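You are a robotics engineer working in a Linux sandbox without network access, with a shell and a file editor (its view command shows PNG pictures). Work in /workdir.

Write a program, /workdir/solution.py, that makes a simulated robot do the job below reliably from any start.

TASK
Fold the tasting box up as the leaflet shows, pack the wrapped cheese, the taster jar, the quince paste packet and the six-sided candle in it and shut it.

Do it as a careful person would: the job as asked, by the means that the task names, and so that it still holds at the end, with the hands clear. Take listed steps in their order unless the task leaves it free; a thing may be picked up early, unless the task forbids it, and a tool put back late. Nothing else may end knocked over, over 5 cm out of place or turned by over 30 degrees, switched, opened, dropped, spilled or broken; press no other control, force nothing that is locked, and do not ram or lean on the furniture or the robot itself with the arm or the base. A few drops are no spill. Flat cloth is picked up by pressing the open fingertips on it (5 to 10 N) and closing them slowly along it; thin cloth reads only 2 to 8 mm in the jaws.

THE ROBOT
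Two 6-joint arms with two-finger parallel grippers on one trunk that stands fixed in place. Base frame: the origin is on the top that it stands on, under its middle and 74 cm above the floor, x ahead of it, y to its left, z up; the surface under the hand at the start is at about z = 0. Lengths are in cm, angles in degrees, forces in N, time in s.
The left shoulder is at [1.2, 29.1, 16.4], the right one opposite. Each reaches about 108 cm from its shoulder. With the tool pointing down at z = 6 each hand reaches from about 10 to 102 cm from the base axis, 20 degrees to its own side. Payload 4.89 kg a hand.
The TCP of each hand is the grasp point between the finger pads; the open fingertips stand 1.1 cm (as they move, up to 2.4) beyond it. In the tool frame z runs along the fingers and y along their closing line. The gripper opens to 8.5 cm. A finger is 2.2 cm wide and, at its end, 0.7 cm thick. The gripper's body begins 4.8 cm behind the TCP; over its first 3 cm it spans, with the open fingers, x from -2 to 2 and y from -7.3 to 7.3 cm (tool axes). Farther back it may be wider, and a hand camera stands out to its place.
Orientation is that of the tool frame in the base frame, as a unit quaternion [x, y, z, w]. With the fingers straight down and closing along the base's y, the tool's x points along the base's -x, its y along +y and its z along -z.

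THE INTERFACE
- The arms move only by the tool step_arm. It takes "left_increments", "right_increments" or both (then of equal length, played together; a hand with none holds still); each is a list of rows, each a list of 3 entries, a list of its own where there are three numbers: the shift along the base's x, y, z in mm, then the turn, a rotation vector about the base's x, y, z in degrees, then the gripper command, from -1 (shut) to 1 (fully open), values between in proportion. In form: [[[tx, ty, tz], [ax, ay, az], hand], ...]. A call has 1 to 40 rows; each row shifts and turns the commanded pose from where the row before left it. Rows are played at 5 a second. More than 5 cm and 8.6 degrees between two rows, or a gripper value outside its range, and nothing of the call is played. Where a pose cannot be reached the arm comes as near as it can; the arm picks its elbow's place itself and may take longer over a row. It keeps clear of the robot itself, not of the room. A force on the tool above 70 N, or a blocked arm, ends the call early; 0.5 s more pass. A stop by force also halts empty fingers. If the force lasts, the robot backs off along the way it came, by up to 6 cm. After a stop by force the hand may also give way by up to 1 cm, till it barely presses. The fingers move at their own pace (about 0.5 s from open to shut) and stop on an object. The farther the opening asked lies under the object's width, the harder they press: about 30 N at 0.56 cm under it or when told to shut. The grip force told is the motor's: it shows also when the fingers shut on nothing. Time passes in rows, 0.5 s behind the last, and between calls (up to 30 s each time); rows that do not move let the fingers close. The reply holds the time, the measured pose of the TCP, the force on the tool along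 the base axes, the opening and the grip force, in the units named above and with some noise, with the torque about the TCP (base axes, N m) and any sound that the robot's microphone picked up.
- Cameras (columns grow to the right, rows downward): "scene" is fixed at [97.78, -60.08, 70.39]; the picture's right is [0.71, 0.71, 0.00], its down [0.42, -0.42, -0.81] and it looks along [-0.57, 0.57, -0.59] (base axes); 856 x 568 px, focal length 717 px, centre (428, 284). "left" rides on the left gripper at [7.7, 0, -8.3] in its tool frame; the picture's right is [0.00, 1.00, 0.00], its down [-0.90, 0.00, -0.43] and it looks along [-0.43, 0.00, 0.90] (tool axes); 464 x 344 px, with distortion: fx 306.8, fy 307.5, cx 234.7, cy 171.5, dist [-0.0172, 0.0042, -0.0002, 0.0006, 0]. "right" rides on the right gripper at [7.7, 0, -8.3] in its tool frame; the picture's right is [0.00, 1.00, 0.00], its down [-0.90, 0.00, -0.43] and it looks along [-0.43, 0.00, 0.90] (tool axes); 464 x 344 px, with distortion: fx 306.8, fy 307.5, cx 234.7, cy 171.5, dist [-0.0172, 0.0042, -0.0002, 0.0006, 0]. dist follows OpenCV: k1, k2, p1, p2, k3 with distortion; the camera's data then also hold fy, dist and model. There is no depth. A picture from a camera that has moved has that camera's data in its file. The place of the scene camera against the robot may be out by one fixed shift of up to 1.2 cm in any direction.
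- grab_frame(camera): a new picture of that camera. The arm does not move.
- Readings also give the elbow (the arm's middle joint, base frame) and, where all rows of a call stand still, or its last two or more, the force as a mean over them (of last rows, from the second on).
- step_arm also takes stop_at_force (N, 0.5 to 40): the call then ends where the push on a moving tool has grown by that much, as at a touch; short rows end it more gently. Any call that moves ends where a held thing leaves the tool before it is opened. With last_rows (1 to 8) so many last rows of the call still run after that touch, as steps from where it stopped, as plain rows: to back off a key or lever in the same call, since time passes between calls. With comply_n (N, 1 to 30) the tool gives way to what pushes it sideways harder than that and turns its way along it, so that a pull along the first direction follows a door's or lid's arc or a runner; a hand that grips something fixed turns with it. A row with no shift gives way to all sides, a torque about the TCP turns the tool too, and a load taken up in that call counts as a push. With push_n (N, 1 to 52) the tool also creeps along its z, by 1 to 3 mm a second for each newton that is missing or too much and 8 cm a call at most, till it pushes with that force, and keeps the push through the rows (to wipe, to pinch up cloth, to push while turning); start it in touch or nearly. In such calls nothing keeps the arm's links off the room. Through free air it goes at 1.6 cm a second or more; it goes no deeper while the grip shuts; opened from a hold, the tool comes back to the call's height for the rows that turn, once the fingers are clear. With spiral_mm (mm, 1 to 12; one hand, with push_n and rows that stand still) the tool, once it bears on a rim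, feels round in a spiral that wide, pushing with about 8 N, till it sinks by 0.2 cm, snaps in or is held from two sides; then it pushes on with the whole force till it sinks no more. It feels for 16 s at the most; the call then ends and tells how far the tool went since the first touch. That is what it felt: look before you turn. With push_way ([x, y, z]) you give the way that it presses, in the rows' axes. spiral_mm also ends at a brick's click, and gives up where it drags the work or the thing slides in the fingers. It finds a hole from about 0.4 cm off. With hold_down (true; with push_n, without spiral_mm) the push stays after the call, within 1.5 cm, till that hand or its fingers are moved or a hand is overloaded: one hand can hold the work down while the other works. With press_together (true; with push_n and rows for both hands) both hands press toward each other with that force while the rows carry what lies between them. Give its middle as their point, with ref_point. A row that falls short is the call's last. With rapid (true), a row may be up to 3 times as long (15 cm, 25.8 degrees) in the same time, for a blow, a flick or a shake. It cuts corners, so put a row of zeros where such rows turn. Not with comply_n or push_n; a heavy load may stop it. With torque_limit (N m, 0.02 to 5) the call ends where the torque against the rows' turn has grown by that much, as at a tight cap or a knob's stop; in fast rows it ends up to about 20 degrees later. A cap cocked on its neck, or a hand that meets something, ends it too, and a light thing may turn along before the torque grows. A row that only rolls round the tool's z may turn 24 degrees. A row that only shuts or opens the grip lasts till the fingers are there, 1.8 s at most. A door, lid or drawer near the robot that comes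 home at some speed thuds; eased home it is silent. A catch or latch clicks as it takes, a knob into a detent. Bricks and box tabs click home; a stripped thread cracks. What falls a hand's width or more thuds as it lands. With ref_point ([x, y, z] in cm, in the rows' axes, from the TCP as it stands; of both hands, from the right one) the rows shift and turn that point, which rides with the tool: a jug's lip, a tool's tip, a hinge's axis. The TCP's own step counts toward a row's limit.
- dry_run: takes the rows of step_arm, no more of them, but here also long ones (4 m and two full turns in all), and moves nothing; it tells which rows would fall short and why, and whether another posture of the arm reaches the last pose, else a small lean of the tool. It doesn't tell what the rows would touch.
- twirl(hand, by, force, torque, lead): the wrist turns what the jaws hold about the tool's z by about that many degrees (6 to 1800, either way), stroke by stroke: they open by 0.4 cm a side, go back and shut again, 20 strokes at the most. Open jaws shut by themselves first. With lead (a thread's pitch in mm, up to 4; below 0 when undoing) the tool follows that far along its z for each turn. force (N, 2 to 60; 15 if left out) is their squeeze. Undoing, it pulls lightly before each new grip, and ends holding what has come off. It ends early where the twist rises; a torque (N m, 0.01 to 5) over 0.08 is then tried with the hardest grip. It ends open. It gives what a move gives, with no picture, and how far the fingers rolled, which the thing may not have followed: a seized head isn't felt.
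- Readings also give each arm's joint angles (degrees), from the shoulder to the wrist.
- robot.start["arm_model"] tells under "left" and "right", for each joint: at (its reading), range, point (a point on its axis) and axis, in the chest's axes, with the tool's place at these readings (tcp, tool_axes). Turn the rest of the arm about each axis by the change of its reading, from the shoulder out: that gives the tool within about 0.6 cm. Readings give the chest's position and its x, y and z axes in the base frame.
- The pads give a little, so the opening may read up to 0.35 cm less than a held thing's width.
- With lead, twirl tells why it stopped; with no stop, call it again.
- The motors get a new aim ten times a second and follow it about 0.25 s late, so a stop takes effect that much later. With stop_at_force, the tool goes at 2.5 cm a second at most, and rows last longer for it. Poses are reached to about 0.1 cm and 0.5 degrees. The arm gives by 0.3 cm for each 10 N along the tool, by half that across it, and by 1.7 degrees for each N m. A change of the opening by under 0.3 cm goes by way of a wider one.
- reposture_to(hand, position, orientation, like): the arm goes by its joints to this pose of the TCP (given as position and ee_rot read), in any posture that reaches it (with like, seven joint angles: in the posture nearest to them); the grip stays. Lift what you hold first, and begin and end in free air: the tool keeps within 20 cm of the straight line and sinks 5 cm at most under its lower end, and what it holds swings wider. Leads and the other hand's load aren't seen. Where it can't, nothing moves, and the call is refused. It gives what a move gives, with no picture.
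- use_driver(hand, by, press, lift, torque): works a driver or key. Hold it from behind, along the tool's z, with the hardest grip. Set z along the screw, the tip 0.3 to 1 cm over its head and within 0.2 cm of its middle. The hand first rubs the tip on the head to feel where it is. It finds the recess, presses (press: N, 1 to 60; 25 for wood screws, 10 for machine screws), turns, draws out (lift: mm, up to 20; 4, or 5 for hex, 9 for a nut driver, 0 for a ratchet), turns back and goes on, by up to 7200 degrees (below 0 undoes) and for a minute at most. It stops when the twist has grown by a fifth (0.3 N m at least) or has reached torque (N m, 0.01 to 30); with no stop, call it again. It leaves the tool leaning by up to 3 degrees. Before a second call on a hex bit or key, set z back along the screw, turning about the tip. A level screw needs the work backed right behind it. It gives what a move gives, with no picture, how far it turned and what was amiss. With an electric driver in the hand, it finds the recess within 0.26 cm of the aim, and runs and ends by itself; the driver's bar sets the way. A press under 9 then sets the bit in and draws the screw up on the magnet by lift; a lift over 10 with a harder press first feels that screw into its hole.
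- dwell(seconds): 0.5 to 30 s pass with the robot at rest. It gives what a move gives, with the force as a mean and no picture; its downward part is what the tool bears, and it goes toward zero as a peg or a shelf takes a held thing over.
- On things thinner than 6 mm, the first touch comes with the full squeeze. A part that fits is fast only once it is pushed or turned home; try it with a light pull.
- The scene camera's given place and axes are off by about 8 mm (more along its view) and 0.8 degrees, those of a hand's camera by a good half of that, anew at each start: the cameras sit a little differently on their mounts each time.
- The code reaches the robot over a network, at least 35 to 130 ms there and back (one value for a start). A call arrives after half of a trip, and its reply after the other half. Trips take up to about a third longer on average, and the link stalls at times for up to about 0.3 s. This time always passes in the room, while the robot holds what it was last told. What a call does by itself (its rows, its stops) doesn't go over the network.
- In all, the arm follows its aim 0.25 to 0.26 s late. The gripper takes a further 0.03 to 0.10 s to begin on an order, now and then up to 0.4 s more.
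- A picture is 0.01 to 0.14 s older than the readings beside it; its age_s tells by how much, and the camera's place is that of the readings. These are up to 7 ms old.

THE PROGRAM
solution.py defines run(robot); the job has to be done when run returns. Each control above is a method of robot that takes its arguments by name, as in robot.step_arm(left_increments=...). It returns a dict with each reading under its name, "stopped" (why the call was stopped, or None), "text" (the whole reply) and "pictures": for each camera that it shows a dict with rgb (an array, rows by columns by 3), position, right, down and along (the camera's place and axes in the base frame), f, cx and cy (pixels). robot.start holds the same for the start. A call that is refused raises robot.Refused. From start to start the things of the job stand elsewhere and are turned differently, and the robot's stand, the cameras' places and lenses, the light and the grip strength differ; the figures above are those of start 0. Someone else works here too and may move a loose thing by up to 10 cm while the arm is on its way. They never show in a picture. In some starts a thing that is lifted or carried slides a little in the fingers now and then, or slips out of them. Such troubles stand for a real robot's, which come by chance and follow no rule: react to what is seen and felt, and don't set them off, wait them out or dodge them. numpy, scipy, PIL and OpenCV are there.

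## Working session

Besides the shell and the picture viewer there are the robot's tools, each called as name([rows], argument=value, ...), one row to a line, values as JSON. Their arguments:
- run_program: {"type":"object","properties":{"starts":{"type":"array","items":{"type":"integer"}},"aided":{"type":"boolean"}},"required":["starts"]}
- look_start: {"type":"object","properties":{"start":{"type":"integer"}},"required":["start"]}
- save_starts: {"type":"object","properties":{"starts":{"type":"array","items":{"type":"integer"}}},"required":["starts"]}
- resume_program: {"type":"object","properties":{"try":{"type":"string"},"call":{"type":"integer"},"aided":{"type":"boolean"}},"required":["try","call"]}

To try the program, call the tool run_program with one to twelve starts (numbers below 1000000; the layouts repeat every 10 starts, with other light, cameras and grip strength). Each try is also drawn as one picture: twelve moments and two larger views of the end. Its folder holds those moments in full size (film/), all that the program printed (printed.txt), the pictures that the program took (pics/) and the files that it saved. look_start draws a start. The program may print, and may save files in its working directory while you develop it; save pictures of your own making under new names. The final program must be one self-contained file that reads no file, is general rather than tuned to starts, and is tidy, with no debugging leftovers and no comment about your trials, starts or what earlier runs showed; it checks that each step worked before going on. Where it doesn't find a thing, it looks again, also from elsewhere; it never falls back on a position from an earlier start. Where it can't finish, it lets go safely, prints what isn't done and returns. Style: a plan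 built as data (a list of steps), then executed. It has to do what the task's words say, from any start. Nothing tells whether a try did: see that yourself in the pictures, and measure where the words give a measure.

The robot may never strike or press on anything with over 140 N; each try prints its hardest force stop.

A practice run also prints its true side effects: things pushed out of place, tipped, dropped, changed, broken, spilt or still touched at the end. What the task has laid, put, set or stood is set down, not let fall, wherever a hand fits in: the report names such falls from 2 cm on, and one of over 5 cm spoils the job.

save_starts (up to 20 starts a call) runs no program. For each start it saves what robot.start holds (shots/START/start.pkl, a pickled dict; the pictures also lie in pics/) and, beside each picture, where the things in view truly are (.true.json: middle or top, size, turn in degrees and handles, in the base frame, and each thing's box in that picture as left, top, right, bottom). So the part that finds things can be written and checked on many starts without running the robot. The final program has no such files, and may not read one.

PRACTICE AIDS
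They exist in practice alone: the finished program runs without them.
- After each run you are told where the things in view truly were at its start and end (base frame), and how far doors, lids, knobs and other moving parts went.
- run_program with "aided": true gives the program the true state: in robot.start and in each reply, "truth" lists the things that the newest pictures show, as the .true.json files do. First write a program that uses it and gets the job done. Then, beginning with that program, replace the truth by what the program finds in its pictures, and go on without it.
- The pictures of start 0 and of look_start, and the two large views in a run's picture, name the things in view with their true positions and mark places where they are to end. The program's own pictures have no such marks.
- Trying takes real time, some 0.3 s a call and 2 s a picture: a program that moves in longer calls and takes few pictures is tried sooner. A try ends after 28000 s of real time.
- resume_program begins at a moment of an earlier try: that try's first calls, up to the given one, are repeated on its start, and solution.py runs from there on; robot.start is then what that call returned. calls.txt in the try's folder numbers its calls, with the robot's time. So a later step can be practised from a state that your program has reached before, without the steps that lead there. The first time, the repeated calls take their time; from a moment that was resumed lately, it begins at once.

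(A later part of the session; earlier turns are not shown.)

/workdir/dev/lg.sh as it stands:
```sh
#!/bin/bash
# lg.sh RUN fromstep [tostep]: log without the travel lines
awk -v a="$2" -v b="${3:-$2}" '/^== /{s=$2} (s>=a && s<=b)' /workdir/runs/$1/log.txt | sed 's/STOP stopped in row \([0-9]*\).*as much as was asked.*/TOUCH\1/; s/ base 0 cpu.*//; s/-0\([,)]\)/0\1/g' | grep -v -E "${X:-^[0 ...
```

```bash
cd /workdir; cat src/d_sight.py
```

```text
# ---------------------------------------------------------------- seeing

def ramp(value, low, high):
    return np.clip((value - low) / (high - low), 0, 1)


def tints(rgb):
    """Red against green and green against blue, free of brightness."""
    log = np.log(rgb + 6)
    return log[..., 0] - log[..., 1], log[..., 1] - log[..., 2]


def like_card(rgb):
    a, b = tints(rgb)
    return ramp(a, .03, .11) * ramp(a, .62, .48) * ramp(b, .1, .2) * ramp(b, .85, .65)


def like_table(rgb):
    a, b = tints(rgb)
    return ramp(a, -.14, -.24) * ramp(b, .22, .14) * ramp(b, -.3, -.2)


def like_background(rgb):
    a, b = tints(rgb)
    return ramp(a + np.minimum(b, 0), -.04, -.14)


def like_paper(rgb):
    a, b = tints(rgb)
    return ramp(a, -.14, -.06) * ramp(a, .2, .12) * ramp(b, -.14, -.05) * ramp(b, .32, .2) * ramp(rgb[..., 1], 45, 70)


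def like_red(rgb):
    a, b = tints(rgb)
    return ramp(a - b, .1, .35) * ramp(a, .15, .3)


def like_yellow(rgb):
    a, b = tints(rgb)
    return ramp(a, -.12, -.02) * ramp(b, .2, .35) * ramp(b - 1.5 * a, .08, .26) * ramp(rgb[..., 0], 45, 85)


def like_thing(rgb):
    return 1 - like_background(rgb)


LOOKS = {'white': like_paper, 'red': like_red, 'yellow': like_yellow}


class View:
    """A picture, its camera and the robot's own parts that hide something in it."""

    def __init__(self, camera, picture, poses, fixes):
        self.camera, self.fixes = camera, fixes
        self.rgb = picture['rgb'].astype(np.float32)
        self.position = np.array(picture['position'], float)
        self.axes = np.column_stack([picture[name] for name in ('right', 'down', 'along')])
        self.focal = np.array([picture['f'], picture.get('fy', picture['f'])])
        self.centre = np.array([picture['cx'], picture['cy']])
        self.dist = picture.get('dist', np.zeros(5))
        coarse = np.dstack(np.meshgrid(*(np.arange(2, n + 2, 4) for n in self.rgb.shape[1::-1])))
        self.rays = np.dstack([(coarse - self.centre) / self.focal, np.ones(coarse.shape[:2])]) @ self.axes.T
        self.depth = first_hit(self.position, self.rays, robot_balls(poses, camera))

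    @property
    def eye(self):
        return self.position + self.axes @ self.fixes[self.camera][:3]

    def project(self, points):
        """Pixels of points, and whether they lie in the picture."""
        axes = self.axes @ Rotation.from_rotvec(self.fixes[self.camera][3:], degrees=True).as_matrix()
        d = (points - self.eye) @ axes
        x, y = np.clip(np.moveaxis(d[..., :2] / np.maximum(d[..., 2:], .1), -1, 0), -1.5, 1.5)
        k1, k2, p1, p2, k3 = self.dist
        r = x * x + y * y
        s = 1 + r * (k1 + r * (k2 + r * k3))
        pixels = self.centre + self.focal * np.stack([x * s + 2 * p1 * x * y + p2 * (r + 2 * x * x),
                                                      y * s + 2 * p2 * x * y + p1 * (r + 2 * y * y)], -1)
        return pixels, (d[..., 2] > 3) & ((pixels > 4) & (pixels < np.array(self.rgb.shape[1::-1]) - 5)).all(-1)

    def colours(self, pixels):
        return np.stack([map_coordinates(self.rgb[..., c], [pixels[..., 1], pixels[..., 0]], order=1, mode='nearest')
                         for c in range(3)], -1)

    def shows(self, points):
        """Pixels of points, and whether nothing of the robot is in the way."""
        pixels, seen = self.project(points)
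        column, row = (pixels[seen] // 4).astype(int).T
        seen[seen] = self.depth[row, column] > np.linalg.norm(points[seen] - self.eye, axis=-1)
        return pixels, seen


def robot_balls(poses, camera):
    """The balls (x, y, z, radius) of the robot that may be in a camera's way."""
    parts = [MAST]
    for hand, pose in poses.items():
        some = np.column_stack([arm_balls(hand, [pose])[0], RADII])
        parts.append(np.vstack([some[LINKS], some[-8:]]) if hand == camera else some)
    return np.vstack(parts)


def first_hit(eye, rays, parts):
    """How far each ray goes from the eye before it meets one of the balls."""
    middles = parts[:, :3] - eye
    along = rays / np.linalg.norm(rays, axis=-1, keepdims=True) @ middles.T
    hit = (dot(middles, middles) - along ** 2 < (parts[:, 3] + .2) ** 2) & (along > 0)
    return np.where(hit, along, np.inf).min(-1)


def border(outline, spacing=.7):
    """Points along a convex outline, each with its outward normal."""
    outline, found = np.asarray(outline, float), []
    for a, b in zip(outline, np.roll(outline, -1, 0)):
        normal = unit([b[1] - a[1], a[0] - b[0]])
        normal *= np.sign(normal @ (a - outline.mean(0)))
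        n = max(1, round(np.linalg.norm(b - a) / spacing))
        found += [[*(a + (b - a) * (k + .5) / n), 0, *normal, 0] for k in range(n)]
    return np.array(found)


BORDERS = [border(panel.outline) for panel in PANELS.values()]
EDGE_PANEL = np.repeat(np.arange(len(PANELS)), [len(some) for some in BORDERS])
EDGE_POINT, EDGE_NORMAL = np.split(np.vstack(BORDERS), 2, 1)
EDGE_POINT[(EDGE_POINT[:, 1] < -20.7) & (np.abs(np.abs(EDGE_POINT[:, 0]) - 5) < 1.7), 1] -= .28      # the tabs
BLOOM = .45                                 # pixels by which bright card spreads over the dark table


def carried(frames, panels, points):
    """Points of the flat blank, each taken along by its panel."""
    R, t = (np.array([frames[name][i] for name in PANELS])[panels] for i in (0, 1))
    return (R @ points[..., None])[..., 0] + t


def silhouette(frames, eye):
    """The box's outline as an eye sees it: panels, points of the blank, and points just outside of them."""
    at = carried(frames, EDGE_PANEL, EDGE_POINT)
    up, out = (carried(frames, EDGE_PANEL, EDGE_POINT + d) - at for d in (UP, EDGE_NORMAL))
    ray = at + up * CARD / 2 - eye
    upper = (dot(up, ray) < 0) != (dot(out, ray) < 0)
    at = at + up * CARD * upper[:, None]
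    away = np.cross(np.cross(up, out), ray)
    away *= np.sign(dot(away, out + up * np.where(upper, 1, -1)[:, None]))[:, None]
    away /= np.linalg.norm(away, axis=1, keepdims=True)
    free = np.ones(len(at), bool)
    for name, edge in zip(PANELS, BORDERS):
        R, t = frames[name]
        origin, rays = (eye - t) @ R, (at + .2 * away - eye) @ R
        hit = origin + rays * ((CARD / 2 - origin[2]) / rays[:, 2:])
        free &= (hit @ edge[:, 3:].T - dot(edge[:, :3], edge[:, 3:])).max(1) > .12
    return EDGE_PANEL[free], (EDGE_POINT + UP * CARD * upper[:, None])[free], (at + away / 2)[free]


def find_edges(view, frames, reach):
    """Where the picture has the box's outline, looking `reach` cm to both sides of the expected one."""
    panels, points, beside = silhouette(frames, view.eye)
    at = carried(frames, panels, points)
    pixels, seen = view.shows(at)
    panels, points, at, beside, pixels = (a[seen] for a in (panels, points, at, beside, pixels))
    normals = view.project(beside)[0] - pixels
    scale = 2 * np.linalg.norm(normals, axis=1, keepdims=True)
    normals *= 2 / scale
    far = int(np.clip(reach * scale.max(initial=0), 2, 40))
    s = np.arange(-far - 4, far + 5)
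    colours = view.colours(pixels[:, None] + s[:, None] * normals[:, None])
    card, back, s = like_card(colours), like_background(colours), s[4:-4]
    fit = np.minimum(card[:, :-8] + card[:, 1:-7] + card[:, 2:-6], back[:, 6:-2] + back[:, 7:-1] + back[:, 8:]) / 3
    step = colours[:, 3:-5, 0] - colours[:, 5:-3, 0]
    fit = (fit > .6) * (np.abs(s) <= reach * scale + 2) * np.maximum(step, 0) / (1 + np.abs(s) / (reach * scale + 2))
    found, pixels = fit.max(1) > 6, pixels + s[fit.argmax(1), None] * normals
    colours = view.colours(pixels[:, None] + np.arange(-3.5, 3.6, .5)[:, None] * normals[:, None])
    warmth = colours @ [1, -.6, -.2]
    inner, outer = warmth[:, :3].mean(1, keepdims=True), warmth[:, -3:].mean(1, keepdims=True)
    offset = ((warmth[:, 3:-3] - outer) / np.maximum(inner - outer, 1)).sum(1) / 2 - 2.25
    found &= np.abs(offset) < 1.5
    return [a[found] for a in (panels, points, pixels + (offset[:, None] - BLOOM) * normals, normals, scale[:, 0])], len(found)


Fit = namedtuple('Fit', 'place angles doubt share count')
MOUNT_ERROR = {'left': [.3] * 3 + [.35] * 3, 'right': [.3] * 3 + [.35] * 3, 'scene': [.6] * 3 + [.6] * 3}


def fit_box(views, place, angles, loose, reaches=(1.2, .6, .3), cameras=()):
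    """Fits the box's place, the `loose` angles (name: spread) and the `cameras`' mounts to the outline in views."""
    fixes = views[0].fixes
    prior = np.concatenate([place, [angles.get(name, 0) for name in loose], np.zeros(6 * len(cameras))])
    spread = np.concatenate([[3, 3, 10], list(loose.values())] + [MOUNT_ERROR[name] for name in cameras])
    x = np.concatenate([prior[:3 + len(loose)]] + [fixes[name] for name in cameras])

    def frames_of(x):
        fixes.update(zip(cameras, x[3 + len(loose):].reshape(-1, 6)))
        return panel_frames(x[:3], {**angles, **dict(zip(loose, x[3:]))})

    def misses(x):
        frames = frames_of(x)
        return np.concatenate([dot(view.project(carried(frames, panels, points))[0] - pixels, normals)
                               / np.hypot(1, .06 * scale) for view, (panels, points, pixels, normals, scale) in edges])

    for reach in reaches:
        edges, expected = zip(*(find_edges(view, frames_of(x), reach) for view in views))
        edges = list(zip(views, edges))
        for width in (1 + 5 * reach, .5 + 3 * reach, .5 + reach):
            miss = misses(x)
            slope = np.column_stack([(misses(x + d) - miss) / .01 for d in .01 * np.eye(len(x))])
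            weighed = slope.T / (1 + (miss / width) ** 2) ** 2 / 3
            spreads = np.linalg.inv(weighed @ slope + np.diag(spread ** -2.))
            x = x - spreads @ (weighed @ miss + (x - prior) / spread ** 2)
    good = int((np.abs(misses(x)) < 1.5).sum())
    doubt = np.sqrt(np.diag(spreads))
    return Fit(x[:3], {**angles, **dict(zip(loose, x[3:]))}, dict(zip(['x', 'y', 'yaw', *loose], doubt)),
               good / max(1, sum(expected)), good)


def card_evidence(view, inside):
    """The picture at a quarter of its size: 1 for card over the table, -1 for bare table, else 0."""
    rgb = cv2.resize(view.rgb, view.depth.shape[::-1], interpolation=cv2.INTER_AREA)
    ground = view.position - view.rays * view.position[2] / np.minimum(view.rays[..., 2:], -.01)
    return (like_card(rgb) * (inside(ground) > 1.5) - like_table(rgb)) * np.isinf(view.depth)


def search_box(views, inside, place, angles, loose, unsure):
    """Shifts the box and bends its `loose` panels till they cover the card in the views; `unsure` ones may be anywhere."""
    evidence = [card_evidence(view, inside) for view in views]
    prior = np.array([*place, *(angles.get(name, 0) for name in loose)], float)
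    spread = np.array([3, 3, 10, *(40 if name in unsure else size for name, size in loose.items())])
    cuts = np.cumsum([len(some) for some in BORDERS])[:-1]

    def merit(x):
        frames = panel_frames(x[:3], {**angles, **dict(zip(loose, x[3:]))})
        points, total = carried(frames, EDGE_PANEL, EDGE_POINT + UP * CARD / 2), 0
        for view, chart in zip(views, evidence):
            mask = np.zeros(chart.shape, np.uint8)
            for outline in np.split(np.int32(view.project(points)[0] * 4 - 6), cuts):
                cv2.fillPoly(mask, [outline], 1, shift=4)
            total += chart[mask > 0].sum()
        return total - 8 * (((x - prior) / spread) ** 2).sum()

    x, axes = prior, np.diag([1, 1, 2] + [5] * len(loose))
    best = merit(x)
    for size in (4, 2, 1, .5):
        moves = [sign * size * axis for axis in axes for sign in (1, -1)]
        moves += [k * axes[3 + list(loose).index(name)] for name in unsure for k in range(-27, 16, 3) if size > 1]
        for _ in range(6):
            before = best
            for move in moves:
                if (x + move)[3:].min(initial=0) > -60 and (tried := merit(x + move)) > best:
                    best, x = tried, x + move
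            if best == before:
                break
    return x[:3], {**angles, **dict(zip(loose, x[3:]))}


def plan_view(views, like, z, xs, ys):
    """A level plane as the views show it: 1 where it looks alike, -1 where not, 0 where it is not seen."""
    points = np.dstack([*np.meshgrid(xs, ys, indexing='ij'), np.full((len(xs), len(ys)), z)])
    total, weight = np.zeros(points.shape[:2]), np.full(points.shape[:2], .02)
    for view in views:
        pixels, seen = view.shows(points)
        near = (50 / np.linalg.norm(points[seen] - view.eye, axis=-1)) ** 2
        total[seen] += near * (2 * like(view.colours(pixels[seen])) - 1)
        weight[seen] += near
    return total / weight


def match(views, pattern, area, cell, yaws, allowed):
    """The best place in an area (x0, x1, y0, y1) for a pattern: layers of look, height, points and weight."""
    half = int(max(np.linalg.norm(points, axis=1).max() for _, _, points, _ in pattern) / cell) + 2
    xs, ys = (np.arange(a - half * cell, b + (half + 1) * cell, cell) for a, b in (area[:2], area[2:]))
    planes = {key: plan_view(views, *key, xs, ys) for key in {layer[:2] for layer in pattern}}
    spots = np.dstack(np.meshgrid(xs[half:-half], ys[half:-half], indexing='ij'))
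    barred = 9 * ~allowed(spots)
    best = -np.inf, None
    for yaw in yaws:
        score = 0
        for like, z, points, weight in pattern:
            kernel = np.zeros((2 * half + 1,) * 2)
            np.add.at(kernel, tuple(np.rint(points @ turn(yaw)[:2, :2].T / cell).astype(int).T + half), weight / len(points))
            score = score + cv2.filter2D(planes[like, z], -1, kernel)[half:-half, half:-half]
        score = score - barred
        if score.max() > best[0]:
            best = score.max(), np.array([*spots[score >= score.max()][0], yaw])
    return best


def band(outlines, low, high, cell):
    """Points that lie from `low` to `high` outside of some convex outlines (under 0: inside)."""
    corners = np.vstack(outlines)
    points = np.dstack(np.meshgrid(*(np.arange(a - high, b + high, cell) for a, b in
                                     zip(corners.min(0), corners.max(0))))).reshape(-1, 2)
    edges = [border(outline, 99) for outline in outlines]
    out = np.min([(points @ e[:, 3:5].T - dot(e[:, :3], e[:, 3:])).max(1) for e in edges], 0)
    return points[(out >= low) & (out <= high)]


def box_pattern(angles):
    lying = [corners[:, :2] for corners in panel_corners(angles).values() if corners[:, 2].max() < 2.5]
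    return [(like_card, .2, band(lying, -99, .1, 1), .6), (like_card, .2, band(lying, .6, 3.5, 1), -.4)]


def leaflet_pattern():
    half, across = BOARD_WIDTH / 2, np.arange(-20.5, 21)
    pattern = [(like_table, 0, np.array([(x, BOARD_EDGE[1] - y) for x in across for y in (1, 2)]), .15)]
    for up in (1, 8, 15, 22, 28.5):
        _, y, z = BOARD_EDGE + BOARD_UP * up
        pattern += [(like_paper, z, np.array([(x, y) for x in across]), .11),
                    (like_paper, z, np.array([(s * (half + x), y) for s in (1, -1) for x in (1, 2, 3)]), -.04)]
    _, y, z = BOARD_EDGE + BOARD_UP * (BOARD_LENGTH + 2)
    return pattern + [(like_paper, z, np.array([(x, y) for x in across]), -.1)]


def thing_pattern(thing, cell, shape=1.):
    """The colours of a thing's top and, with the weight `shape`, its outline against the table."""
    outline, middle, rim = [thing.outline], LOOKS[thing.middle], LOOKS[thing.rim]
    return [(like_thing, thing.height / 2, band(outline, -9, -.1, cell), .3 * shape),
            (like_thing, thing.height / 2, band(outline, .2, 1.1, cell), -.4 * shape),
            (middle, thing.height, band(outline, -9, -1, cell), .35),
            (rim, thing.height - .3, band(outline, -.45, -.05, cell), .35),
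            (rim, thing.height * .7, band(outline, .3, 1.1, cell), -.3)]


def find_table(views):
    """The table's top as a rectangle: its place and half sizes."""
    xs, ys = np.arange(-45, 100, .5), np.arange(-100, 100, .5)
    top = cv2.morphologyEx(np.uint8(plan_view(views, like_table, 0, xs, ys) > .1), cv2.MORPH_OPEN, np.ones((7, 7)))
    _, labels, stats, _ = cv2.connectedComponentsWithStats(top)
    big = stats[:, cv2.CC_STAT_AREA] > .08 * top.sum()
    i, j = np.nonzero(top * big[labels])
    middle, size, yaw = cv2.minAreaRect(np.float32(np.column_stack([xs[i], ys[j]])))
    return np.array([*middle, yaw]), np.array(size) / 2 + .7
```

```bash
cd /workdir; cat dev/rec.py; python3 dev/rec.py 050_start13 51 52 61
```

```text
"""Replays recorded looks: rec.py RUN idx... draws the fit (red) and the truth (green) into v/a.png."""
import sys,pickle,glob,time,os,json
os.environ['OMP_NUM_THREADS']=os.environ['OPENBLAS_NUM_THREADS']='1'
exec(compile(''.join(open(f).read() for f in sorted(glob.glob('/workdir/src/*.py'))),'/tmp/all.py','exec'))
np.set_printoptions(precision=2,suppress=True,linewidth=200)
TN = {'cheese': 'wrapped cheese', 'jar': 'taster jar', 'quince paste': 'quince paste packet', 'candle': 'six-sided candle'}
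class R: pass
import functools
@functools.cache
def records(run): return pickle.load(open(f'/workdir/runs/{run}/records.pkl','rb'))
def replay(run,rec):
    files=[f for f in sorted(glob.glob(f'/workdir/runs/{run}/pics/*.png'),key=lambda f:int(os.path.basename(f).split('_')[0])) if not os.path.basename(f).startswith('000_')]
    files=files[-1-max(v[0] for r in records(run) for v in r['views']):]
    r=R(); r.start=pickle.load(open('/workdir/shots/0/start.pkl','rb')); j=Job(r); j.fixes.update(rec['state']['fixes'])
    for k,v in rec['state'].items():
        if k in vars(j.room): setattr(j.room,k,v.copy() if hasattr(v,'copy') else v)
    V=[]
    for i,cam,poses in rec['views']:
        f=files[i]; assert cam in f,(f,cam); p=json.load(open(f[:-3]+'json')); p['rgb']=cv2.imread(f)[...,::-1]
        V.append(View(cam,p,{h:Pose(*v) for h,v in poses.items()},j.fixes))
    return j,V
def draw(v,models,size=(464,344)):
    I=v.rgb[...,::-1].astype('u1').copy(); c=None
    for place,angles,col in models:
        F=panel_frames(place,angles)
        for n,p in PANELS.items():
            P=np.column_stack([p.outline,np.full(len(p.outline),.15)])@F[n][0].T+F[n][1]; px,ok=v.project(P)
            if ok.any(): cv2.polylines(I,[(px*16).astype('i4')],True,col,1,cv2.LINE_AA,4)
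        c=v.project(put(place,[[0,3,0]]))[0][0]
    if I.shape[1]>size[0]:
        x,y=(np.clip(c-np.array(size)/2,0,np.array(I.shape[1::-1])-size)).astype(int) if c is not None else (0,0); I=I[y:y+size[1],x:x+size[0]]
    return I
def sheet(L,n=3):
    L=L+[L[0]*0]*(-len(L)%n); cv2.imwrite('/workdir/v/a.png',np.vstack([np.hstack(L[i:i+n]) for i in range(0,len(L),n)]))
if __name__=='__main__':
    run=sys.argv[1]; recs=records(run); L=[]
    for i in map(int,sys.argv[2:]):
        rec=recs[i]; j,V=replay(run,rec); P,A=rec['true']
        if rec['kind']=='measure': print(i,j.measure(V,rec['unsure']),j.room.place-P,{n:(round(a),round(A.get(n,999))) for n,a in j.room.angles.items()})
        L+=[draw(v,[(P,A,(0,255,0))]*('T' in os.environ)+[(j.room.place,j.room.angles,(0,0,255))]*('N' not in os.environ)) for v in V]
    sheet(L)
51 True [ 0.11 -0.05 -0.25] {'right side': (90, 91), 'right back ear': (93, 92), 'right front ear': (90, 90), 'left side': (90, 91), 'left back ear': (90, 91), 'left front ear': (90, 90), 'front wall': (90, 90), 'wall top': (90, 87), 'inner wall': (90, 92), 'back wall': (0, 0)}
52 False [ 0.11 -0.05 -0.25] {'right side': (90, 91), 'right back ear': (93, 92), 'right front ear': (90, 90), 'left side': (90, 91), 'left back ear': (90, 91), 'left front ear': (90, 90), 'front wall': (90, 90), 'wall top': (90, 87), 'inner wall': (90, 92), 'back wall': (0, 0)}
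61 False [ 0.14 -0.03 -0.05] {'right side': (90, 91), 'right back ear': (93, 92), 'right front ear': (90, 90), 'left side': (90, 91), 'left back ear': (91, 91), 'left front ear': (90, 90), 'front wall': (90, 90), 'wall top': (90, 87), 'inner wall': (90, 92), 'back wall': (1, 0), 'base': (1, 999)}
```

View /workdir/v/a.png

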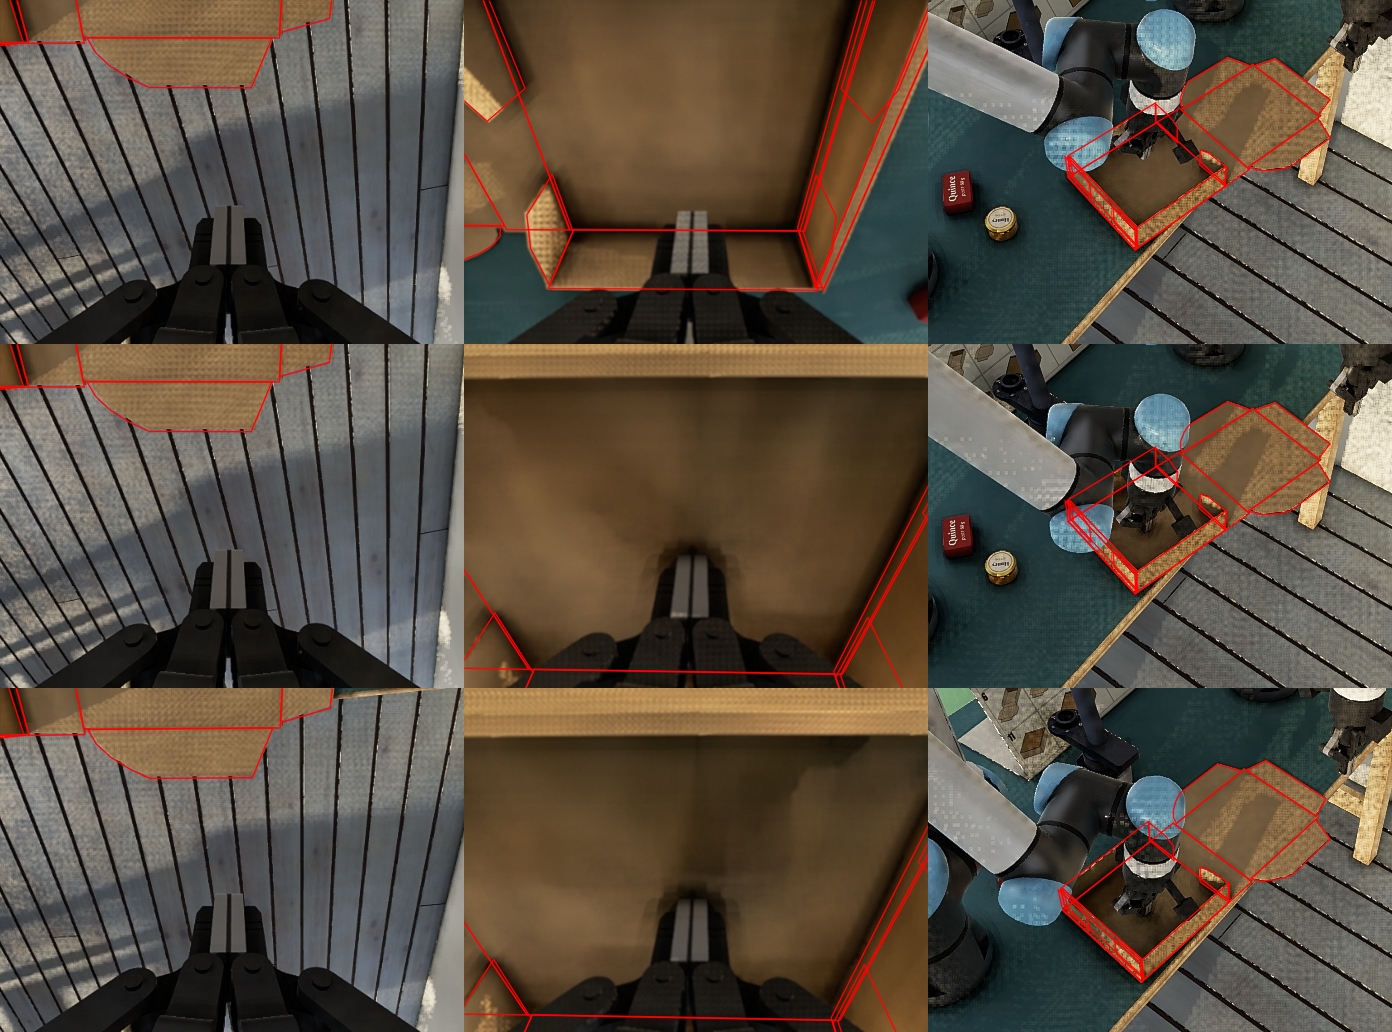

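```bash
cd /workdir; tail -32 runs/050_start15/log.txt | cut -c1-220; echo; grep -n -E "^==|LEAFLET|CHOICE|drag<" runs/050_start15/log.txt | cut -c1-170 | tail -32
```

```text
533 1017s work<<module> L5 tip(0.14,6.47,6.41) w8.53 F(-1,3,2) R5 tip(0.03,-7.65,8.39) w0.01 F(-1,-5,0) | lid=76 flap=110 at=(38.6,-20.0,-10.8) candle=(34.2,-23.0,1.6,-175.0)  
534 1019s work<<module> L5 tip(0.15,6.31,6.18) w8.55 F(0,3,2) R5 tip(0.04,-7.93,7.35) w0.01 F(1,-4,0) | lid=79 rbe=89 candle=(34.2,-23.1,1.6,-175.0)  
535 1020s work<<module> L4 tip(0.14,6.19,6.12) w8.55 F(1,3,4) R4 tip(0.03,-8.24,6.87) w0.01 F(0,-4,-1) | bw=87 lid=80 flap=105 rbe=90  
536 1021s work<<module> L3 tip(0.16,6.17,6.12) w8.61 F(-0,3,5) R3 tip(0.02,-8.38,6.63) w0.01 F(1,-3,-2) | lid=82 flap=101  
537 1023s work R4 tip(-0.09,-16.00,9.99) w0.01 F(1,0,0) | flap=92 at=(38.6,-20.1,-10.5) cheese=(41.8,-24.2,1.7,155.0)  
538 1024s work L4 tip(0.13,6.02,5.60) w8.55 F(0,0,0) | bw=88 lid=87  
539 1025s work L4 tip(0.19,5.96,5.43) w8.55 F(-1,-0,1) | bw=87 lid=90 flap=89 at=(38.6,-20.1,-10.3)  
540 1027s work L4 tip(0.19,5.86,5.24) w8.55 F(1,0,1) | bw=88 lid=92 at=(38.6,-20.1,-10.4)  
541 1028s work L4 tip(0.20,5.83,5.11) w8.55 F(0,-1,2) | lid=94 candle=(34.2,-23.1,1.6,-174.0)  
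542 1030s work L8 tip(0.20,7.85,10.92) w8.50 F(-0,1,-0) | flap=86  
543 1032s travel<let_go L5 tip(0.17,7.87,21.05) w8.50 F(0,0,0) | at=(38.6,-20.1,-10.5)  
544 1034s travel<let_go R6 tip(0.12,-15.88,20.00) w0.01 F(0,1,0) | at=(38.6,-20.1,-10.4)  
   SEE#85 True err (-0.01,-0.09,-0.18)  base 1 cpu 0.3
551 1043s travel<bring L40 tip(18.88,47.37,39.67) w8.51 F(0,0,-0) |   
552 1046s travel<bring L12 tip(15.80,57.31,44.93) w8.46 F(-0,-0,0) |   
   LEAFLET True (50.8,38.3,88.0)
554 1057s travel<bring L40 tip(0.55,59.51,32.85) w6.00 F(-1,-0,1) |   
555 1058s travel<bring L6 tip(-1.05,59.21,30.85) w6.00 F(-2,-0,1) |   
556 1060s drag<move_leaflet L6 tip(-0.95,59.37,24.01) w6.51 F(-0,-1,3) | leaflet=(51.5,38.0,13.3,87.0)  
557 1067s drag<move_leaflet L5 tip(-0.75,59.42,23.42) w3.45 F(-1,1,2) | leaflet=(53.1,37.9,13.3,87.0)  
Traceback (most recent call last):
  File "solution.py", line 2029, in run
    if job.room.leaflet_home is not None and not coming: job.move_leaflet(job.room.leaflet_home)
                                                         ~~~~~~~~~~~~~~~~^^^^^^^^^^^^^^^^^^^^^^^
  File "solution.py", line 1774, in move_leaflet
    self.drag(hand, grip, place, move, 'the leaflet', .8)
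    ~~~~~~~~~^^^^^^^^^^^^^^^^^^^^^^^^^^^^^^^^^^^^^^^^^^^^
  File "solution.py", line 1715, in drag
    raise Trouble(f'the fingers missed {what}')
<run_path>.Trouble: the fingers missed the leaflet

LEFT 0

305:== 11 fold up the flap at call 367
306:   CHOICE right 1 2.2 cpu 0
328:== 12 pack the cheese at call 394
329:   CHOICE left [ 3.7 -3.7 45. ] 4.0 cpu 0
345:== 13 pack the jar at call 411
346:   CHOICE left [  3.7   3.7 -45. ] 4.0 cpu 0
361:== 14 pack the quince paste at call 427
362:   CHOICE left [-3.7  3.7 45. ] 4.0 cpu 0
377:== 15 pack the candle at call 443
378:   CHOICE left [ -3.7  -3.7 -45. ] 4.0 cpu 0
393:== 16 fold the lid forward at call 459
398:466 845s drag<stroke R6 tip(9.42,0.16,3.44) w2.41 F(-1,0,-1) |   
399:467 847s drag<stroke R5 tip(9.16,0.18,3.42) w0.28 F(-1,-0,0) | rs=91 at=(40.4,-7.8,-32.6) cheese=(41.8,-12.8,1.7,133.0) jar=(45.7,-6.7,1.9,-57.0) quince paste=(39.5,-
400:468 853s drag<stroke R29 tip(9.11,0.16,3.40) w0.28 F(1,-0,0) | bw=4 rs=90 at=(34.5,-34.7,-10.4) cheese=(37.6,-38.7,1.7,155.0) jar=(38.9,-31.6,1.9,-35.0) quince paste=
401:469 854s drag<stroke R3 tip(9.11,0.16,3.40) w2.39 F(0,-0,-0) |   
405:   CHOICE left (55, 130) 1.1 cpu 40
417:== 17 shut the box at call 489
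419:   LEAFLET True (17.8,14.3,87.0)
421:496 922s drag<move_leaflet L6 tip(-27.86,44.83,23.72) w6.03 F(0,-1,-1) |   
422:497 924s drag<move_leaflet L5 tip(-27.60,44.91,23.28) w0.30 F(-1,0,-0) | leaflet=(18.8,14.0,13.6,87.0)tilt2  
423:498 933s drag<move_leaflet L40 tip(-6.22,67.88,24.07) w0.29 F(1,-0,-3) | leaflet=(43.9,32.6,14.3,87.0)tilt3  
424:499 936s drag<move_leaflet L14 tip(-0.17,74.45,23.40) w0.29 F(-0,-0,-0) | leaflet=(51.1,37.9,13.7,87.0)tilt3  
425:500 938s drag<move_leaflet L3 tip(-0.34,74.41,23.79) w6.04 F(0,0,-1) | leaflet=(50.6,37.9,13.3,87.0)  
429:   LEAFLET True (50.3,37.8,88.0)
434:514 971s drag<stroke R6 tip(9.42,-0.21,3.46) w2.39 F(-0,0,-0) |   
435:515 973s drag<stroke R5 tip(9.15,-0.16,3.44) w0.27 F(-1,0,-0) | iw=87 at=(34.7,-34.8,-10.7) cheese=(37.9,-39.0,1.7,155.0) jar=(39.1,-31.8,1.9,-35.0) quince paste=(32.
436:516 979s drag<stroke R29 tip(9.14,-0.12,3.43) w0.27 F(-0,0,0) | bw=37 at=(38.6,-20.0,-10.4) cheese=(41.8,-24.1,1.7,155.0) jar=(43.0,-16.9,1.9,-35.0) quince paste=(35.
437:517 981s drag<stroke R3 tip(9.15,-0.18,3.43) w2.39 F(0,-1,0) | at=(38.6,-19.9,-10.4) candle=(34.2,-23.0,1.6,-175.0)  
441:   CHOICE left (1, 30) 2.1 cpu 23
465:   LEAFLET True (50.8,38.3,88.0)
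468:556 1060s drag<move_leaflet L6 tip(-0.95,59.37,24.01) w6.51 F(-0,-1,3) | leaflet=(51.5,38.0,13.3,87.0)  
469:557 1067s drag<move_leaflet L5 tip(-0.75,59.42,23.42) w3.45 F(-1,1,2) | leaflet=(53.1,37.9,13.3,87.0)  
```

```bash
cd /workdir; W=170 bash dev/lg.sh 050_start18 14 | head -32; W=170 bash dev/lg.sh 050_start18 16 | head -40;  W=170 bash dev/lg.sh 050_start11 13 | head -24
```

```text
== 14 pack the quince paste at call 564
   CHOICE left [-3.7  3.7 45. ] 4.0 cpu 0
   THING#84 quince paste True err (-0.28,0.00,0.00)
568 1027s carry<park L5 tip(-37.70,-48.89,7.39) w6.46 F(0,0,0) |   
569 1030s carry<park L13 tip(-37.82,-48.98,1.40) w6.46 F(0,0,0) |   
570 1032s carry<park L5 tip(-37.71,-49.05,1.02) w4.40 F(0,-1,1) | quince paste=(20.7,59.8,1.2,12.0)  
571 1033s carry<park L4 tip(-37.60,-48.92,8.92) w4.40 F(-1,0,0) | quince paste=(20.7,59.6,9.1,12.0)  
572 1035s travel<carry L7 tip(-42.54,-36.05,9.02) w4.40 F(1,0,-2) | quince paste=(33.3,54.0,9.2,0.0)  
573 1038s set_down<carry L13 tip(-42.47,-36.25,2.85) w4.40 F(0,0,0) | quince paste=(33.1,54.1,3.0,0.0)  
574 1041s touch<set_down L13 tip(-42.48,-36.24,1.05) w4.40 F(0,0,0) | quince paste=(33.1,54.1,1.2,0.0) TOUCH12
575 1043s carry<park L4 tip(-42.53,-36.20,1.22) w5.45 F(1,0,-1) |   
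576 1044s back_off<carry L5 tip(-42.53,-36.15,9.24) w5.45 F(0,1,0) |   
   THING#85 quince paste True err (0.00,0.10,0.00)
579 1048s carry<pack L4 tip(-42.87,-36.09,7.44) w6.45 F(0,1,-1) |   
580 1051s carry<pack L13 tip(-43.06,-36.01,1.36) w6.45 F(0,0,0) |   
581 1053s carry<pack L5 tip(-43.06,-36.01,0.96) w4.41 F(1,0,-1) | quince paste=(33.1,54.3,1.2,0.0)  
582 1055s carry<pack L4 tip(-42.83,-35.95,8.98) w4.41 F(0,0,0) | quince paste=(33.0,54.1,9.2,0.0)  
583 1057s travel<carry L40 tip(-42.88,-30.98,19.56) w3.46 F(0,0,0) | quince paste=(33.1,54.2,1.2,0.0) STOP stopped in row 9 (left hand): the held thing left the tool; the
   RETREAT <run_path>.Trouble: the quince paste is not in the fingers
585 1065s retreat<retreat L2 tip(-3.73,3.78,8.78) w3.46 F(0,0,0) |   
586 1067s back_off<retreat L5 tip(-3.73,3.71,14.73) w3.46 F(0,1,-1) |   
587 1069s retreat<retreat R2 tip(-0.08,39.01,18.03) w0.00 F(0,-1,-1) |   
588 1070s back_off<retreat R4 tip(-0.20,39.15,23.90) w0.00 F(0,0,0) |   
   SEE#86 True err (0.06,-0.02,0.06) 
   CHOICE left [ -3.7   3.7 225. ] 4.0 cpu 0
594 1079s travel<bring L22 tip(-42.91,-36.11,16.97) w8.55 F(0,0,0) | at=(28.4,-1.6,-135.0)  
   THING#87 quince paste True err (0.10,0.20,0.00)
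596 1081s carry<pack L4 tip(-42.84,-36.05,7.36) w6.38 F(0,1,-1) |   
597 1084s carry<pack L13 tip(-42.72,-36.09,1.42) w6.38 F(1,0,1) |   
598 1086s carry<pack L5 tip(-42.72,-36.08,1.07) w4.40 F(0,0,1) | quince paste=(33.1,54.1,1.2,0.0)  
599 1087s carry<pack L4 tip(-42.70,-36.16,9.11) w4.40 F(1,0,-1) | quince paste=(33.1,54.2,9.3,0.0)  
600 1096s travel<carry L40 tip(-3.32,3.88,9.02) w4.40 F(0,0,-1) | at=(28.4,-1.6,-134.8) quince paste=(33.5,-2.0,8.6,-180.0)  
== 16 fold the lid forward at call 629
   CHOICE right (90, 180) 3.7 cpu 0
   SEE#95 True err (0.19,-0.09,0.04)  base -0 cpu 0.2
636 1171s start L6 tip(-0.23,-11.18,2.66) w0.00 F(0,0,0) |   
637 1179s work R40 tip(-0.10,4.02,21.01) w0.00 F(0,0,0) | iw=87 bw=78 lid=38 at=(28.2,-1.4,-134.8) cheese=(23.1,-1.6,1.7,-174.0) jar=(28.3,-6.2,1.9,-147.0) quince paste=(
638 1183s work lF(1,-7,-1) R15 tip(-0.03,-3.64,14.46) w0.00 F(0,6,3) | bw=89 lid=58 flap=44 cheese=(23.1,-1.6,1.7,-175.0) jar=(28.4,-6.2,1.9,-147.0) candle=(28.5,3.8,1.6,
639 1188s work R20 tip(-0.08,28.82,18.41) w0.00 F(0,-1,0) | lid=27 flap=45  
640 1189s work L4 tip(-0.22,-12.98,8.68) w0.00 F(0,1,0) |   
   SEE#96 True err (0.15,-0.06,-0.14) lid:32/27
   CHOICE right (90, 180) 3.6 cpu 0
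647 1197s travel<bring R5 tip(0.27,38.12,20.37) w0.00 F(0,0,0) | bw=38  
   SEE#97 True err (0.20,-0.12,-0.23)  base -0 cpu 0.2
651 1199s start L6 tip(-0.07,-11.05,2.36) w0.00 F(0,0,1) |   
652 1208s work R40 tip(0.00,5.35,21.47) w0.00 F(0,1,0) | bw=72 lid=41  
653 1212s work lF(0,-4,-1) R16 tip(-0.14,-4.08,14.47) w0.00 F(0,4,2) | wt=92 bw=89 lid=60 flap=35 at=(28.2,-1.4,-134.9) cheese=(23.1,-1.6,1.7,-174.0) jar=(28.4,-6.3,1.9,-
654 1216s work R20 tip(-0.06,28.47,18.49) w0.00 F(0,0,0) | lid=30 flap=42 at=(28.2,-1.4,-135.0)  
655 1218s work L4 tip(-0.14,-13.17,8.54) w0.00 F(0,0,0) |   
   SEE#98 True err (0.16,-0.05,0.03) 
== 13 pack the jar at call 544
   CHOICE left [  3.7   3.7 -45. ] 4.0 cpu 0
   THING#79 jar True err (0.00,0.00,-1.00)
548 990s carry<pack L4 tip(5.35,-39.81,7.32) w6.78 F(0,0,-1) | jar=(28.5,-41.2,1.6,-10.0)  
549 994s carry<pack L13 tip(5.29,-39.81,1.33) w6.78 F(1,0,0) | jar=(26.6,-41.6,1.6,-11.0)  
550 996s carry<pack L5 tip(5.26,-39.83,0.75) w3.77 F(0,0,-1) |   
   RETREAT <run_path>.Trouble: the jar is not in the fingers
551 997s retreat<retreat L2 tip(5.26,-39.83,0.75) w3.77 F(0,1,0) |   
552 998s back_off<retreat L4 tip(5.09,-39.90,6.70) w3.77 F(0,0,-1) |   
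553 1000s travel<let_go L5 tip(5.46,-39.89,16.74) w3.77 F(0,0,0) | at=(40.9,-0.5,-17.0)  
   SEE#80 True err (-0.09,0.03,0.50)  base 1 cpu 0.2
   CHOICE right [  3.7   3.7 135. ] 4.0 cpu 0
558 1010s travel<bring L33 tip(5.28,-39.72,16.96) w8.48 F(0,0,0) | at=(40.9,-0.5,-16.8)  
   THING#81 jar True err (-0.30,-0.10,-4.00)
   THING#82 jar False err (-0.30,-0.10,-4.00)
   THING#83 jar True err (-0.10,-0.10,-4.00)
   THING#84 jar False err (-0.10,-0.10,-4.00)
   THING#85 jar True err (-0.10,-0.10,-4.00)
   THING#86 jar True err (0.00,0.00,-4.00)
573 1040s carry<park R4 tip(-1.72,-43.66,7.79) w6.80 F(0,-1,0) |   
574 1044s carry<park R14 tip(-1.88,-43.64,1.85) w6.80 F(0,1,0) |   
575 1046s carry<park R5 tip(-1.93,-43.89,1.51) w4.78 F(1,1,2) |   
576 1047s carry<park R4 tip(-2.00,-43.97,9.48) w4.78 F(1,0,-1) | jar=(26.5,-41.7,9.5,-11.0)  
577 1049s travel<carry R7 tip(1.10,-30.90,9.42) w4.78 F(1,0,-1) | jar=(33.0,-30.0,9.5,19.0)  
```

```bash
cd /workdir; cat dev/why.py; cat dev/mock1.py; cat dev/mocks.sh; W=170 X=xxxx bash dev/lg.sh 050_start12 12 | head -30
```

```text
exec(open('/workdir/dev/mock1.py').read().split("if __name__")[0])
angles={}
for step in PLAN: step.prepare(angles); angles=step.after
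def room(k,i,place=None):
    r=Room(); d=L[k]; r.set_table(*d['table']); r.set_leaflet(d['leaflet']); r.place,r.things=d['place'].copy() if place is None else np.array(place,float),dict(d['things']); r.angles=PLAN[i].before; return r
def parts(hand,poses,slabs):
    p,R,w=map(np.array,zip(*poses)); q=joints(hand,p,R); B=balls(hand,q,w)
    d=dict(joint=np.minimum(q - JOINT_RANGE[:, 0], JOINT_RANGE[:, 1] - q)/3,table=(B[..., 2] - RADII)[..., 2:-8],mast=gap(B, RADII, MAST[:, :3], MAST[:, 3])[:,None],self=gap(B[..., OUTER, :], RADII[OUTER], B[..., ROOT, :], RADII[ROOT])[:,None],slab=(slab_gap(B, slabs) - RADII)[...,2:])
    if np.isnan(q).any(): return 'unreach'
    n=min(d,key=lambda n:d[n].min()); return f'{n}{tuple(map(int,np.unravel_index(d[n].argmin(),d[n].shape)))}={d[n].min():.1f}'
def why(r,i,things=()):
    st=PLAN[i]; here=r.place[None]; sl=r.slabs(things); print(st.name,'rests',r.inside(put(r.place,st.rests)).min().round(1),'sweep',st.sweep.gaps(here,r.fixed_circles()).min().round(1))
    for v in st.options:
        print(' ',v.how,end=': ')
        for h in HANDS:
            for p in v.parts: print(h[0],parts(h,[placed(r.place,x) for x in p.way],sl),'help',r.best_help(h,here,p,sl,st.tall,0,4)[0].round(1),end='; ')
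        print()
"""Kinematic dry run of src/*.py with an oracle in place of the cameras."""
import sys,pickle,json,glob,time,os
os.environ['OMP_NUM_THREADS']=os.environ['OPENBLAS_NUM_THREADS']='1'
exec(compile(''.join(open(f).read() for f in sorted(glob.glob('/workdir/src/*.py'))),'/tmp/all.py','exec'))
open('/tmp/all.py','w').write(''.join(open(f).read() for f in sorted(glob.glob('/workdir/src/*.py'))))
np.set_printoptions(precision=1,suppress=True,linewidth=200)
L=pickle.load(open('/workdir/dev/layouts.pkl','rb'))
for k,c in {0:(17.7,1.6,88),1:(16.2,-2.5,92),9:(17.9,1.4,89),2:(-16,8,90),3:(-26,14,90),4:(-21,11,90),6:(-21,14,90),7:(-21,13,90)}.items(): L[k]['leaflet']=np.array(c,float)
for k in (5,8): L[k]['leaflet']=np.array([*put(L[k]['leaflet'],[0,9.65,0])[:2],L[k]['leaflet'][2]])
L[6]['leaflet']=np.array([-17.4,9.3,95])
def jitter(k):
    g=np.random.default_rng(k); b=L[k%10]; s=np.array([g.uniform(-4,4),g.uniform(-9,9),0])
    for _ in range(5000):
        d=dict(table=(b['table'][0]+s,b['table'][1]),leaflet=b['leaflet']+s+g.uniform(-1,1,3)*[2,4,6],place=b['place']+s+g.uniform(-1,1,3)*[3,5,14],things={})
        r=Room(); r.set_table(*d['table']); r.leaflet=d['leaflet']; F=Footprint(outlines([{}])); C=r.fixed_circles()
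        if F.gaps(d['place'][None],C[3:]).min()<1 or Footprint([LEAFLET_FOOT]).gaps(d['leaflet'][None],FEET).min()<-1 or r.inside(put(d['place'],[(x,y,0) for x in(-7,7) for y in(-15,30)])).min()<0: 
            if _%50==49: s*=.8
            continue
        for n,p in b['things'].items():
            for _ in range(300):
                q=p+s+g.uniform(-1,1,3)*[10,8,180]; c=np.array([[*q[:2],3.5]]); O=np.vstack([C,r.thing_circles(r.things)])
                if r.inside(c)[0]>3 and F.gaps(d['place'][None],c).min()>.5 and (np.linalg.norm(O[:,:2]-q[:2],axis=1)-O[:,2]).min()>5: r.things[n]=q; break
        if len(r.things)==4: d['things']=r.things; return d
class Mock:
    class Refused(Exception): pass
    def __init__(s,k):
        s.start=pickle.load(open(f'/workdir/shots/{k%10}/start.pkl','rb')); s.s={a:b for a,b in s.start.items() if a!='pictures'}; s.s['text']=''; s.s['left_grasp_force']=s.s['right_grasp_force']=0; s.job=None; s.worst={}; s.calls=0
    def step_arm(s,**kw):
        s.s=dict(s.s,stopped=None,text=''); n=set(); s.calls+=1; P={}
        for h in HANDS:
            rows=kw.get(h+'_increments'); P[h]=[]
            if rows is None: continue
            n.add(len(rows)); json.dumps(rows); total=np.zeros(3)
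            if 'stop_at_force' in kw and kw['stop_at_force']<5.5: rows=rows[:max(1,len(rows)*55//100)]; s.s['stopped']=f'row {len(rows)} as much as was asked'
            for d,a,g in rows:
                assert np.linalg.norm(d)<=50 and np.linalg.norm(a)<=8.6 and -1<=g<=1,(d,a,g)
                total+=d
                s.s[h+'_position']=list(np.array(s.s[h+'_position'])+np.array(d)/10); r=Rotation.from_rotvec(a,degrees=True)*Rotation.from_quat(s.s[h+'_ee_rot']); s.s[h+'_ee_rot']=list(r.as_quat()); s.s[h+'_grip_width']=4.25*(g+1)
                P[h].append(Pose(np.array(s.s[h+'_position']),r.as_matrix(),4.25*(g+1)))
        assert len(n)==1 and 1<=max(n)<=40; s.s['clock']+=.2*max(n)+.65
        if 'push_n' in kw:
            s.s['text']='heard: click'
            for h in HANDS: s.s[h+'_ft_force']=list(-np.array(kw['push_way'])*kw['push_n'])
        B={}
        for h in HANDS:
            p=P[h] or [Pose(np.array(s.s[h+'_position']),Rotation.from_quat(s.s[h+'_ee_rot']).as_matrix(),s.s[h+'_grip_width'])]
            r=Room(); r.fence=(-99,99); B[h],c=r.clear_at(h,p,leaflet_slabs(s.leaflet))
            if P[h]: s.note('room '+h,c.min())
        s.note('arms',apart(B['left'],B['right']).min()+.5)
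        return s.s
    def note(s,what,v):
        if not v>.3 and v<s.worst.get(what,9): s.worst[what]=round(float(v),1)
class Stop(BaseException): pass
class Dry(Job):
    def look(s,*c): return []
    def survey(s):
        s.arms.play({hand: [s.above(hand, moved(s.arms.aim[hand], -s.arms.aim[hand].p[2] * UP), (45, 40, 35))] for hand in HANDS})
        s.look_round((90, 20, -50, -125, -175))
        r=s.room; d=L[s.k]; r.set_table(*d['table']); r.place,r.things=d['place'].copy(),dict(d['things']); r.set_leaflet(d['leaflet'])
        for hand, (y, side) in product(HANDS, ((-8, 80), (22, -80))):
            point = put(r.place, y * Y); home = SHOULDER * MIRROR[hand] - point
            s.look_at(hand, point, np.degrees(np.arctan2(home[1], home[0])) + side)
    def travel(s,hand,goal):
        t=time.time(); ok=Job.travel(s,hand,goal)
        if not ok and os.environ.get('V'): print('       no route',hand,joints(hand,*s.arms.pose(hand)[:2]),joints(hand,*goal[:2]),'other',joints(other(hand),*s.arms.pose(other(hand))[:2]),s.arms.pose(other(hand)).p,s.arms.pose(hand).p,s.clear_at(hand,[s.arms.pose(hand)],s.balls_of(other(hand))),'->',goal.p,s.clear_at(hand,[goal]),s.clear_at(hand,[goal],s.balls_of(other(hand))),round(time.time()-t,1))
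        return ok
    def retreat(s):
        s.nt=getattr(s,'nt',0)+1
        if s.nt>5: raise Stop()
        Job.retreat(s)
    def measure(s,*a): return True
    def find_thing(s,*a): return True
    def bear_on(s,hand,pose,inward,load): s.go(hand,pose); return .4
    def feel_table(s,h,p): s.go(h,p); return 0.
    def force(s,h): return np.array([5*np.sign(s.tip(h)[0]),0,0])
    def drag(s,h,*a):
        w=s.arms.width; s.arms.width=lambda h:.3; Job.drag(s,h,*a); s.arms.width=w
    def find_leaflet(s,v): return True
    def move_leaflet(s,g):
        a=s.room.leaflet; s.robot.leaflet=np.array([300,0,0.]); Job.move_leaflet(s,g); s.robot.leaflet=s.room.leaflet; print('     leaflet',a,'->',s.room.leaflet)
    def set_down(s,h,p,g): s.arms.go(h,placed(p,g)); return True
    def check_held(s,*a): pass
    def stroke(s,goal):
        a=s.room.place; Job.stroke(s,goal); print('     stroke',a,'->',s.room.place,'goal',goal)
    def park(s,name,*a):
        b=s.room.things[name]; Job.park(s,name,*a); print('     park',name,b,'->',s.room.things[name])
    def arrange(s,*a):
        c=Job.arrange(s,*a); s.c=c; return c
    def do(s,coming):
        t=time.time(); s.n=0; ok=Job.do(s,coming); print(f'  {coming[0].name[:26]:26} {s.c.hand} {s.c.score:.1f} t={s.arms.last["clock"]:.0f} cpu {time.time()-t:.0f}',s.robot.worst or '',flush=True); s.robot.worst={}; return ok
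if __name__=='__main__':
    t=time.time(); angles={}
    for step in PLAN: step.prepare(angles); angles=step.after
    print('prepare',round(time.time()-t,1),[[len(p.helps or ()) for v in s.options for p in v.parts] for s in PLAN])
    for k in map(int,sys.argv[1:]):
        if k>9: L[k]=jitter(k)
        print('==',k); r=Mock(k); r.leaflet=L[k]['leaflet']; j=Dry(r); j.k=k; j.survey(); print('survey',round(r.s['clock']),r.worst); r.worst={}; coming=list(PLAN)
        try:
            while coming and j.do(coming): del coming[0]
            if j.room.leaflet_home is not None: j.move_leaflet(j.room.leaflet_home)
        except (Trouble,Stop,Exception) as e: print('TROUBLE',repr(e), '' if isinstance(e,(Trouble,Stop)) else __import__('traceback').format_exc()[-400:])
        print('left',len(coming),'calls',r.calls)
#!/bin/bash
# mocks.sh K...: two at a time -> /tmp/mock_K.txt
cd /workdir; echo "$@" | tr ' ' '\n' | xargs -P2 -I{} sh -c 'V=1 python3 dev/mock1.py {} > /tmp/mock_{}.txt 2>&1'
== 12 pack the cheese at call 437
   CHOICE right [ 3.7 -3.7 45. ] 4.0 cpu 0
438 757s travel<bring R40 tip(-7.17,-27.01,19.00) w8.52 F(0,1,0) |   
439 760s travel<bring R13 tip(-15.89,-31.51,17.12) w8.52 F(0,1,0) |   
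   THING#65 cheese False err (0.17,0.00,-1.00)
441 765s travel<bring R20 tip(-21.46,-21.77,36.16) w8.52 F(1,1,0) | at=(37.9,-7.0,1.3)  
   THING#66 cheese True err (0.07,0.00,-1.00)
444 770s travel<bring R20 tip(-16.23,-31.30,17.04) w8.52 F(0,0,0) | at=(37.9,-7.0,1.4)  
   THING#67 cheese True err (-10.13,-4.60,-1.00)
446 773s travel<make_way R10 tip(-2.13,-29.45,24.57) w8.52 F(0,1,0) |   
447 775s travel<make_way R5 tip(-4.57,-21.49,24.38) w8.52 F(0,0,1) |   
   RETREAT <run_path>.Trouble: the cheese cannot be moved to a better place
448 777s retreat<retreat L2 tip(0.63,39.05,18.05) w0.00 F(0,0,0) |   
449 778s back_off<retreat L4 tip(0.58,39.09,24.07) w0.00 F(1,0,0) |   
450 779s retreat<retreat R2 tip(-4.56,-21.51,24.39) w8.52 F(0,1,-1) |   
451 780s back_off<retreat R4 tip(-4.62,-21.44,30.46) w8.52 F(0,0,0) |   
452 782s travel<let_go L5 tip(0.51,39.04,34.02) w0.00 F(0,0,0) | at=(37.9,-7.0,1.3)  
453 784s travel<let_go R5 tip(-4.77,-21.43,40.43) w8.52 F(1,0,0) | at=(37.9,-7.0,1.4)  
   SEE#68 True err (0.13,0.13,0.06) 
   CHOICE right [  3.7  -3.7 225. ] 4.0 cpu 0
457 787s travel<make_way R5 tip(-9.49,-21.33,47.55) w8.52 F(0,0,0) | at=(37.9,-7.0,1.0)  
   RETREAT <run_path>.Trouble: the cheese cannot be moved to a better place
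458 789s travel<let_go L5 tip(0.37,39.18,44.13) w0.00 F(0,0,0) |   
459 791s travel<let_go R6 tip(-9.48,-21.46,57.71) w8.52 F(0,1,0) |   
   SEE#69 True err (0.05,0.11,0.48)  base 1 cpu 0.2
463 804s travel<bring R33 tip(-9.26,-4.93,17.29) w2.41 F(1,-1,0) | at=(37.9,-7.0,1.4)  
   SEE#70 True err (0.08,0.01,0.12) 
467 806s travel<bring R4 tip(-9.14,-5.05,10.25) w2.41 F(-1,0,1) |   
468 808s drag<stroke R6 tip(-9.19,-4.99,3.51) w2.41 F(0,1,0) |   
469 810s drag<stroke R5 tip(-9.11,-5.01,3.50) w0.27 F(0,0,0) | at=(37.8,-7.0,1.5) tilt=1  
```

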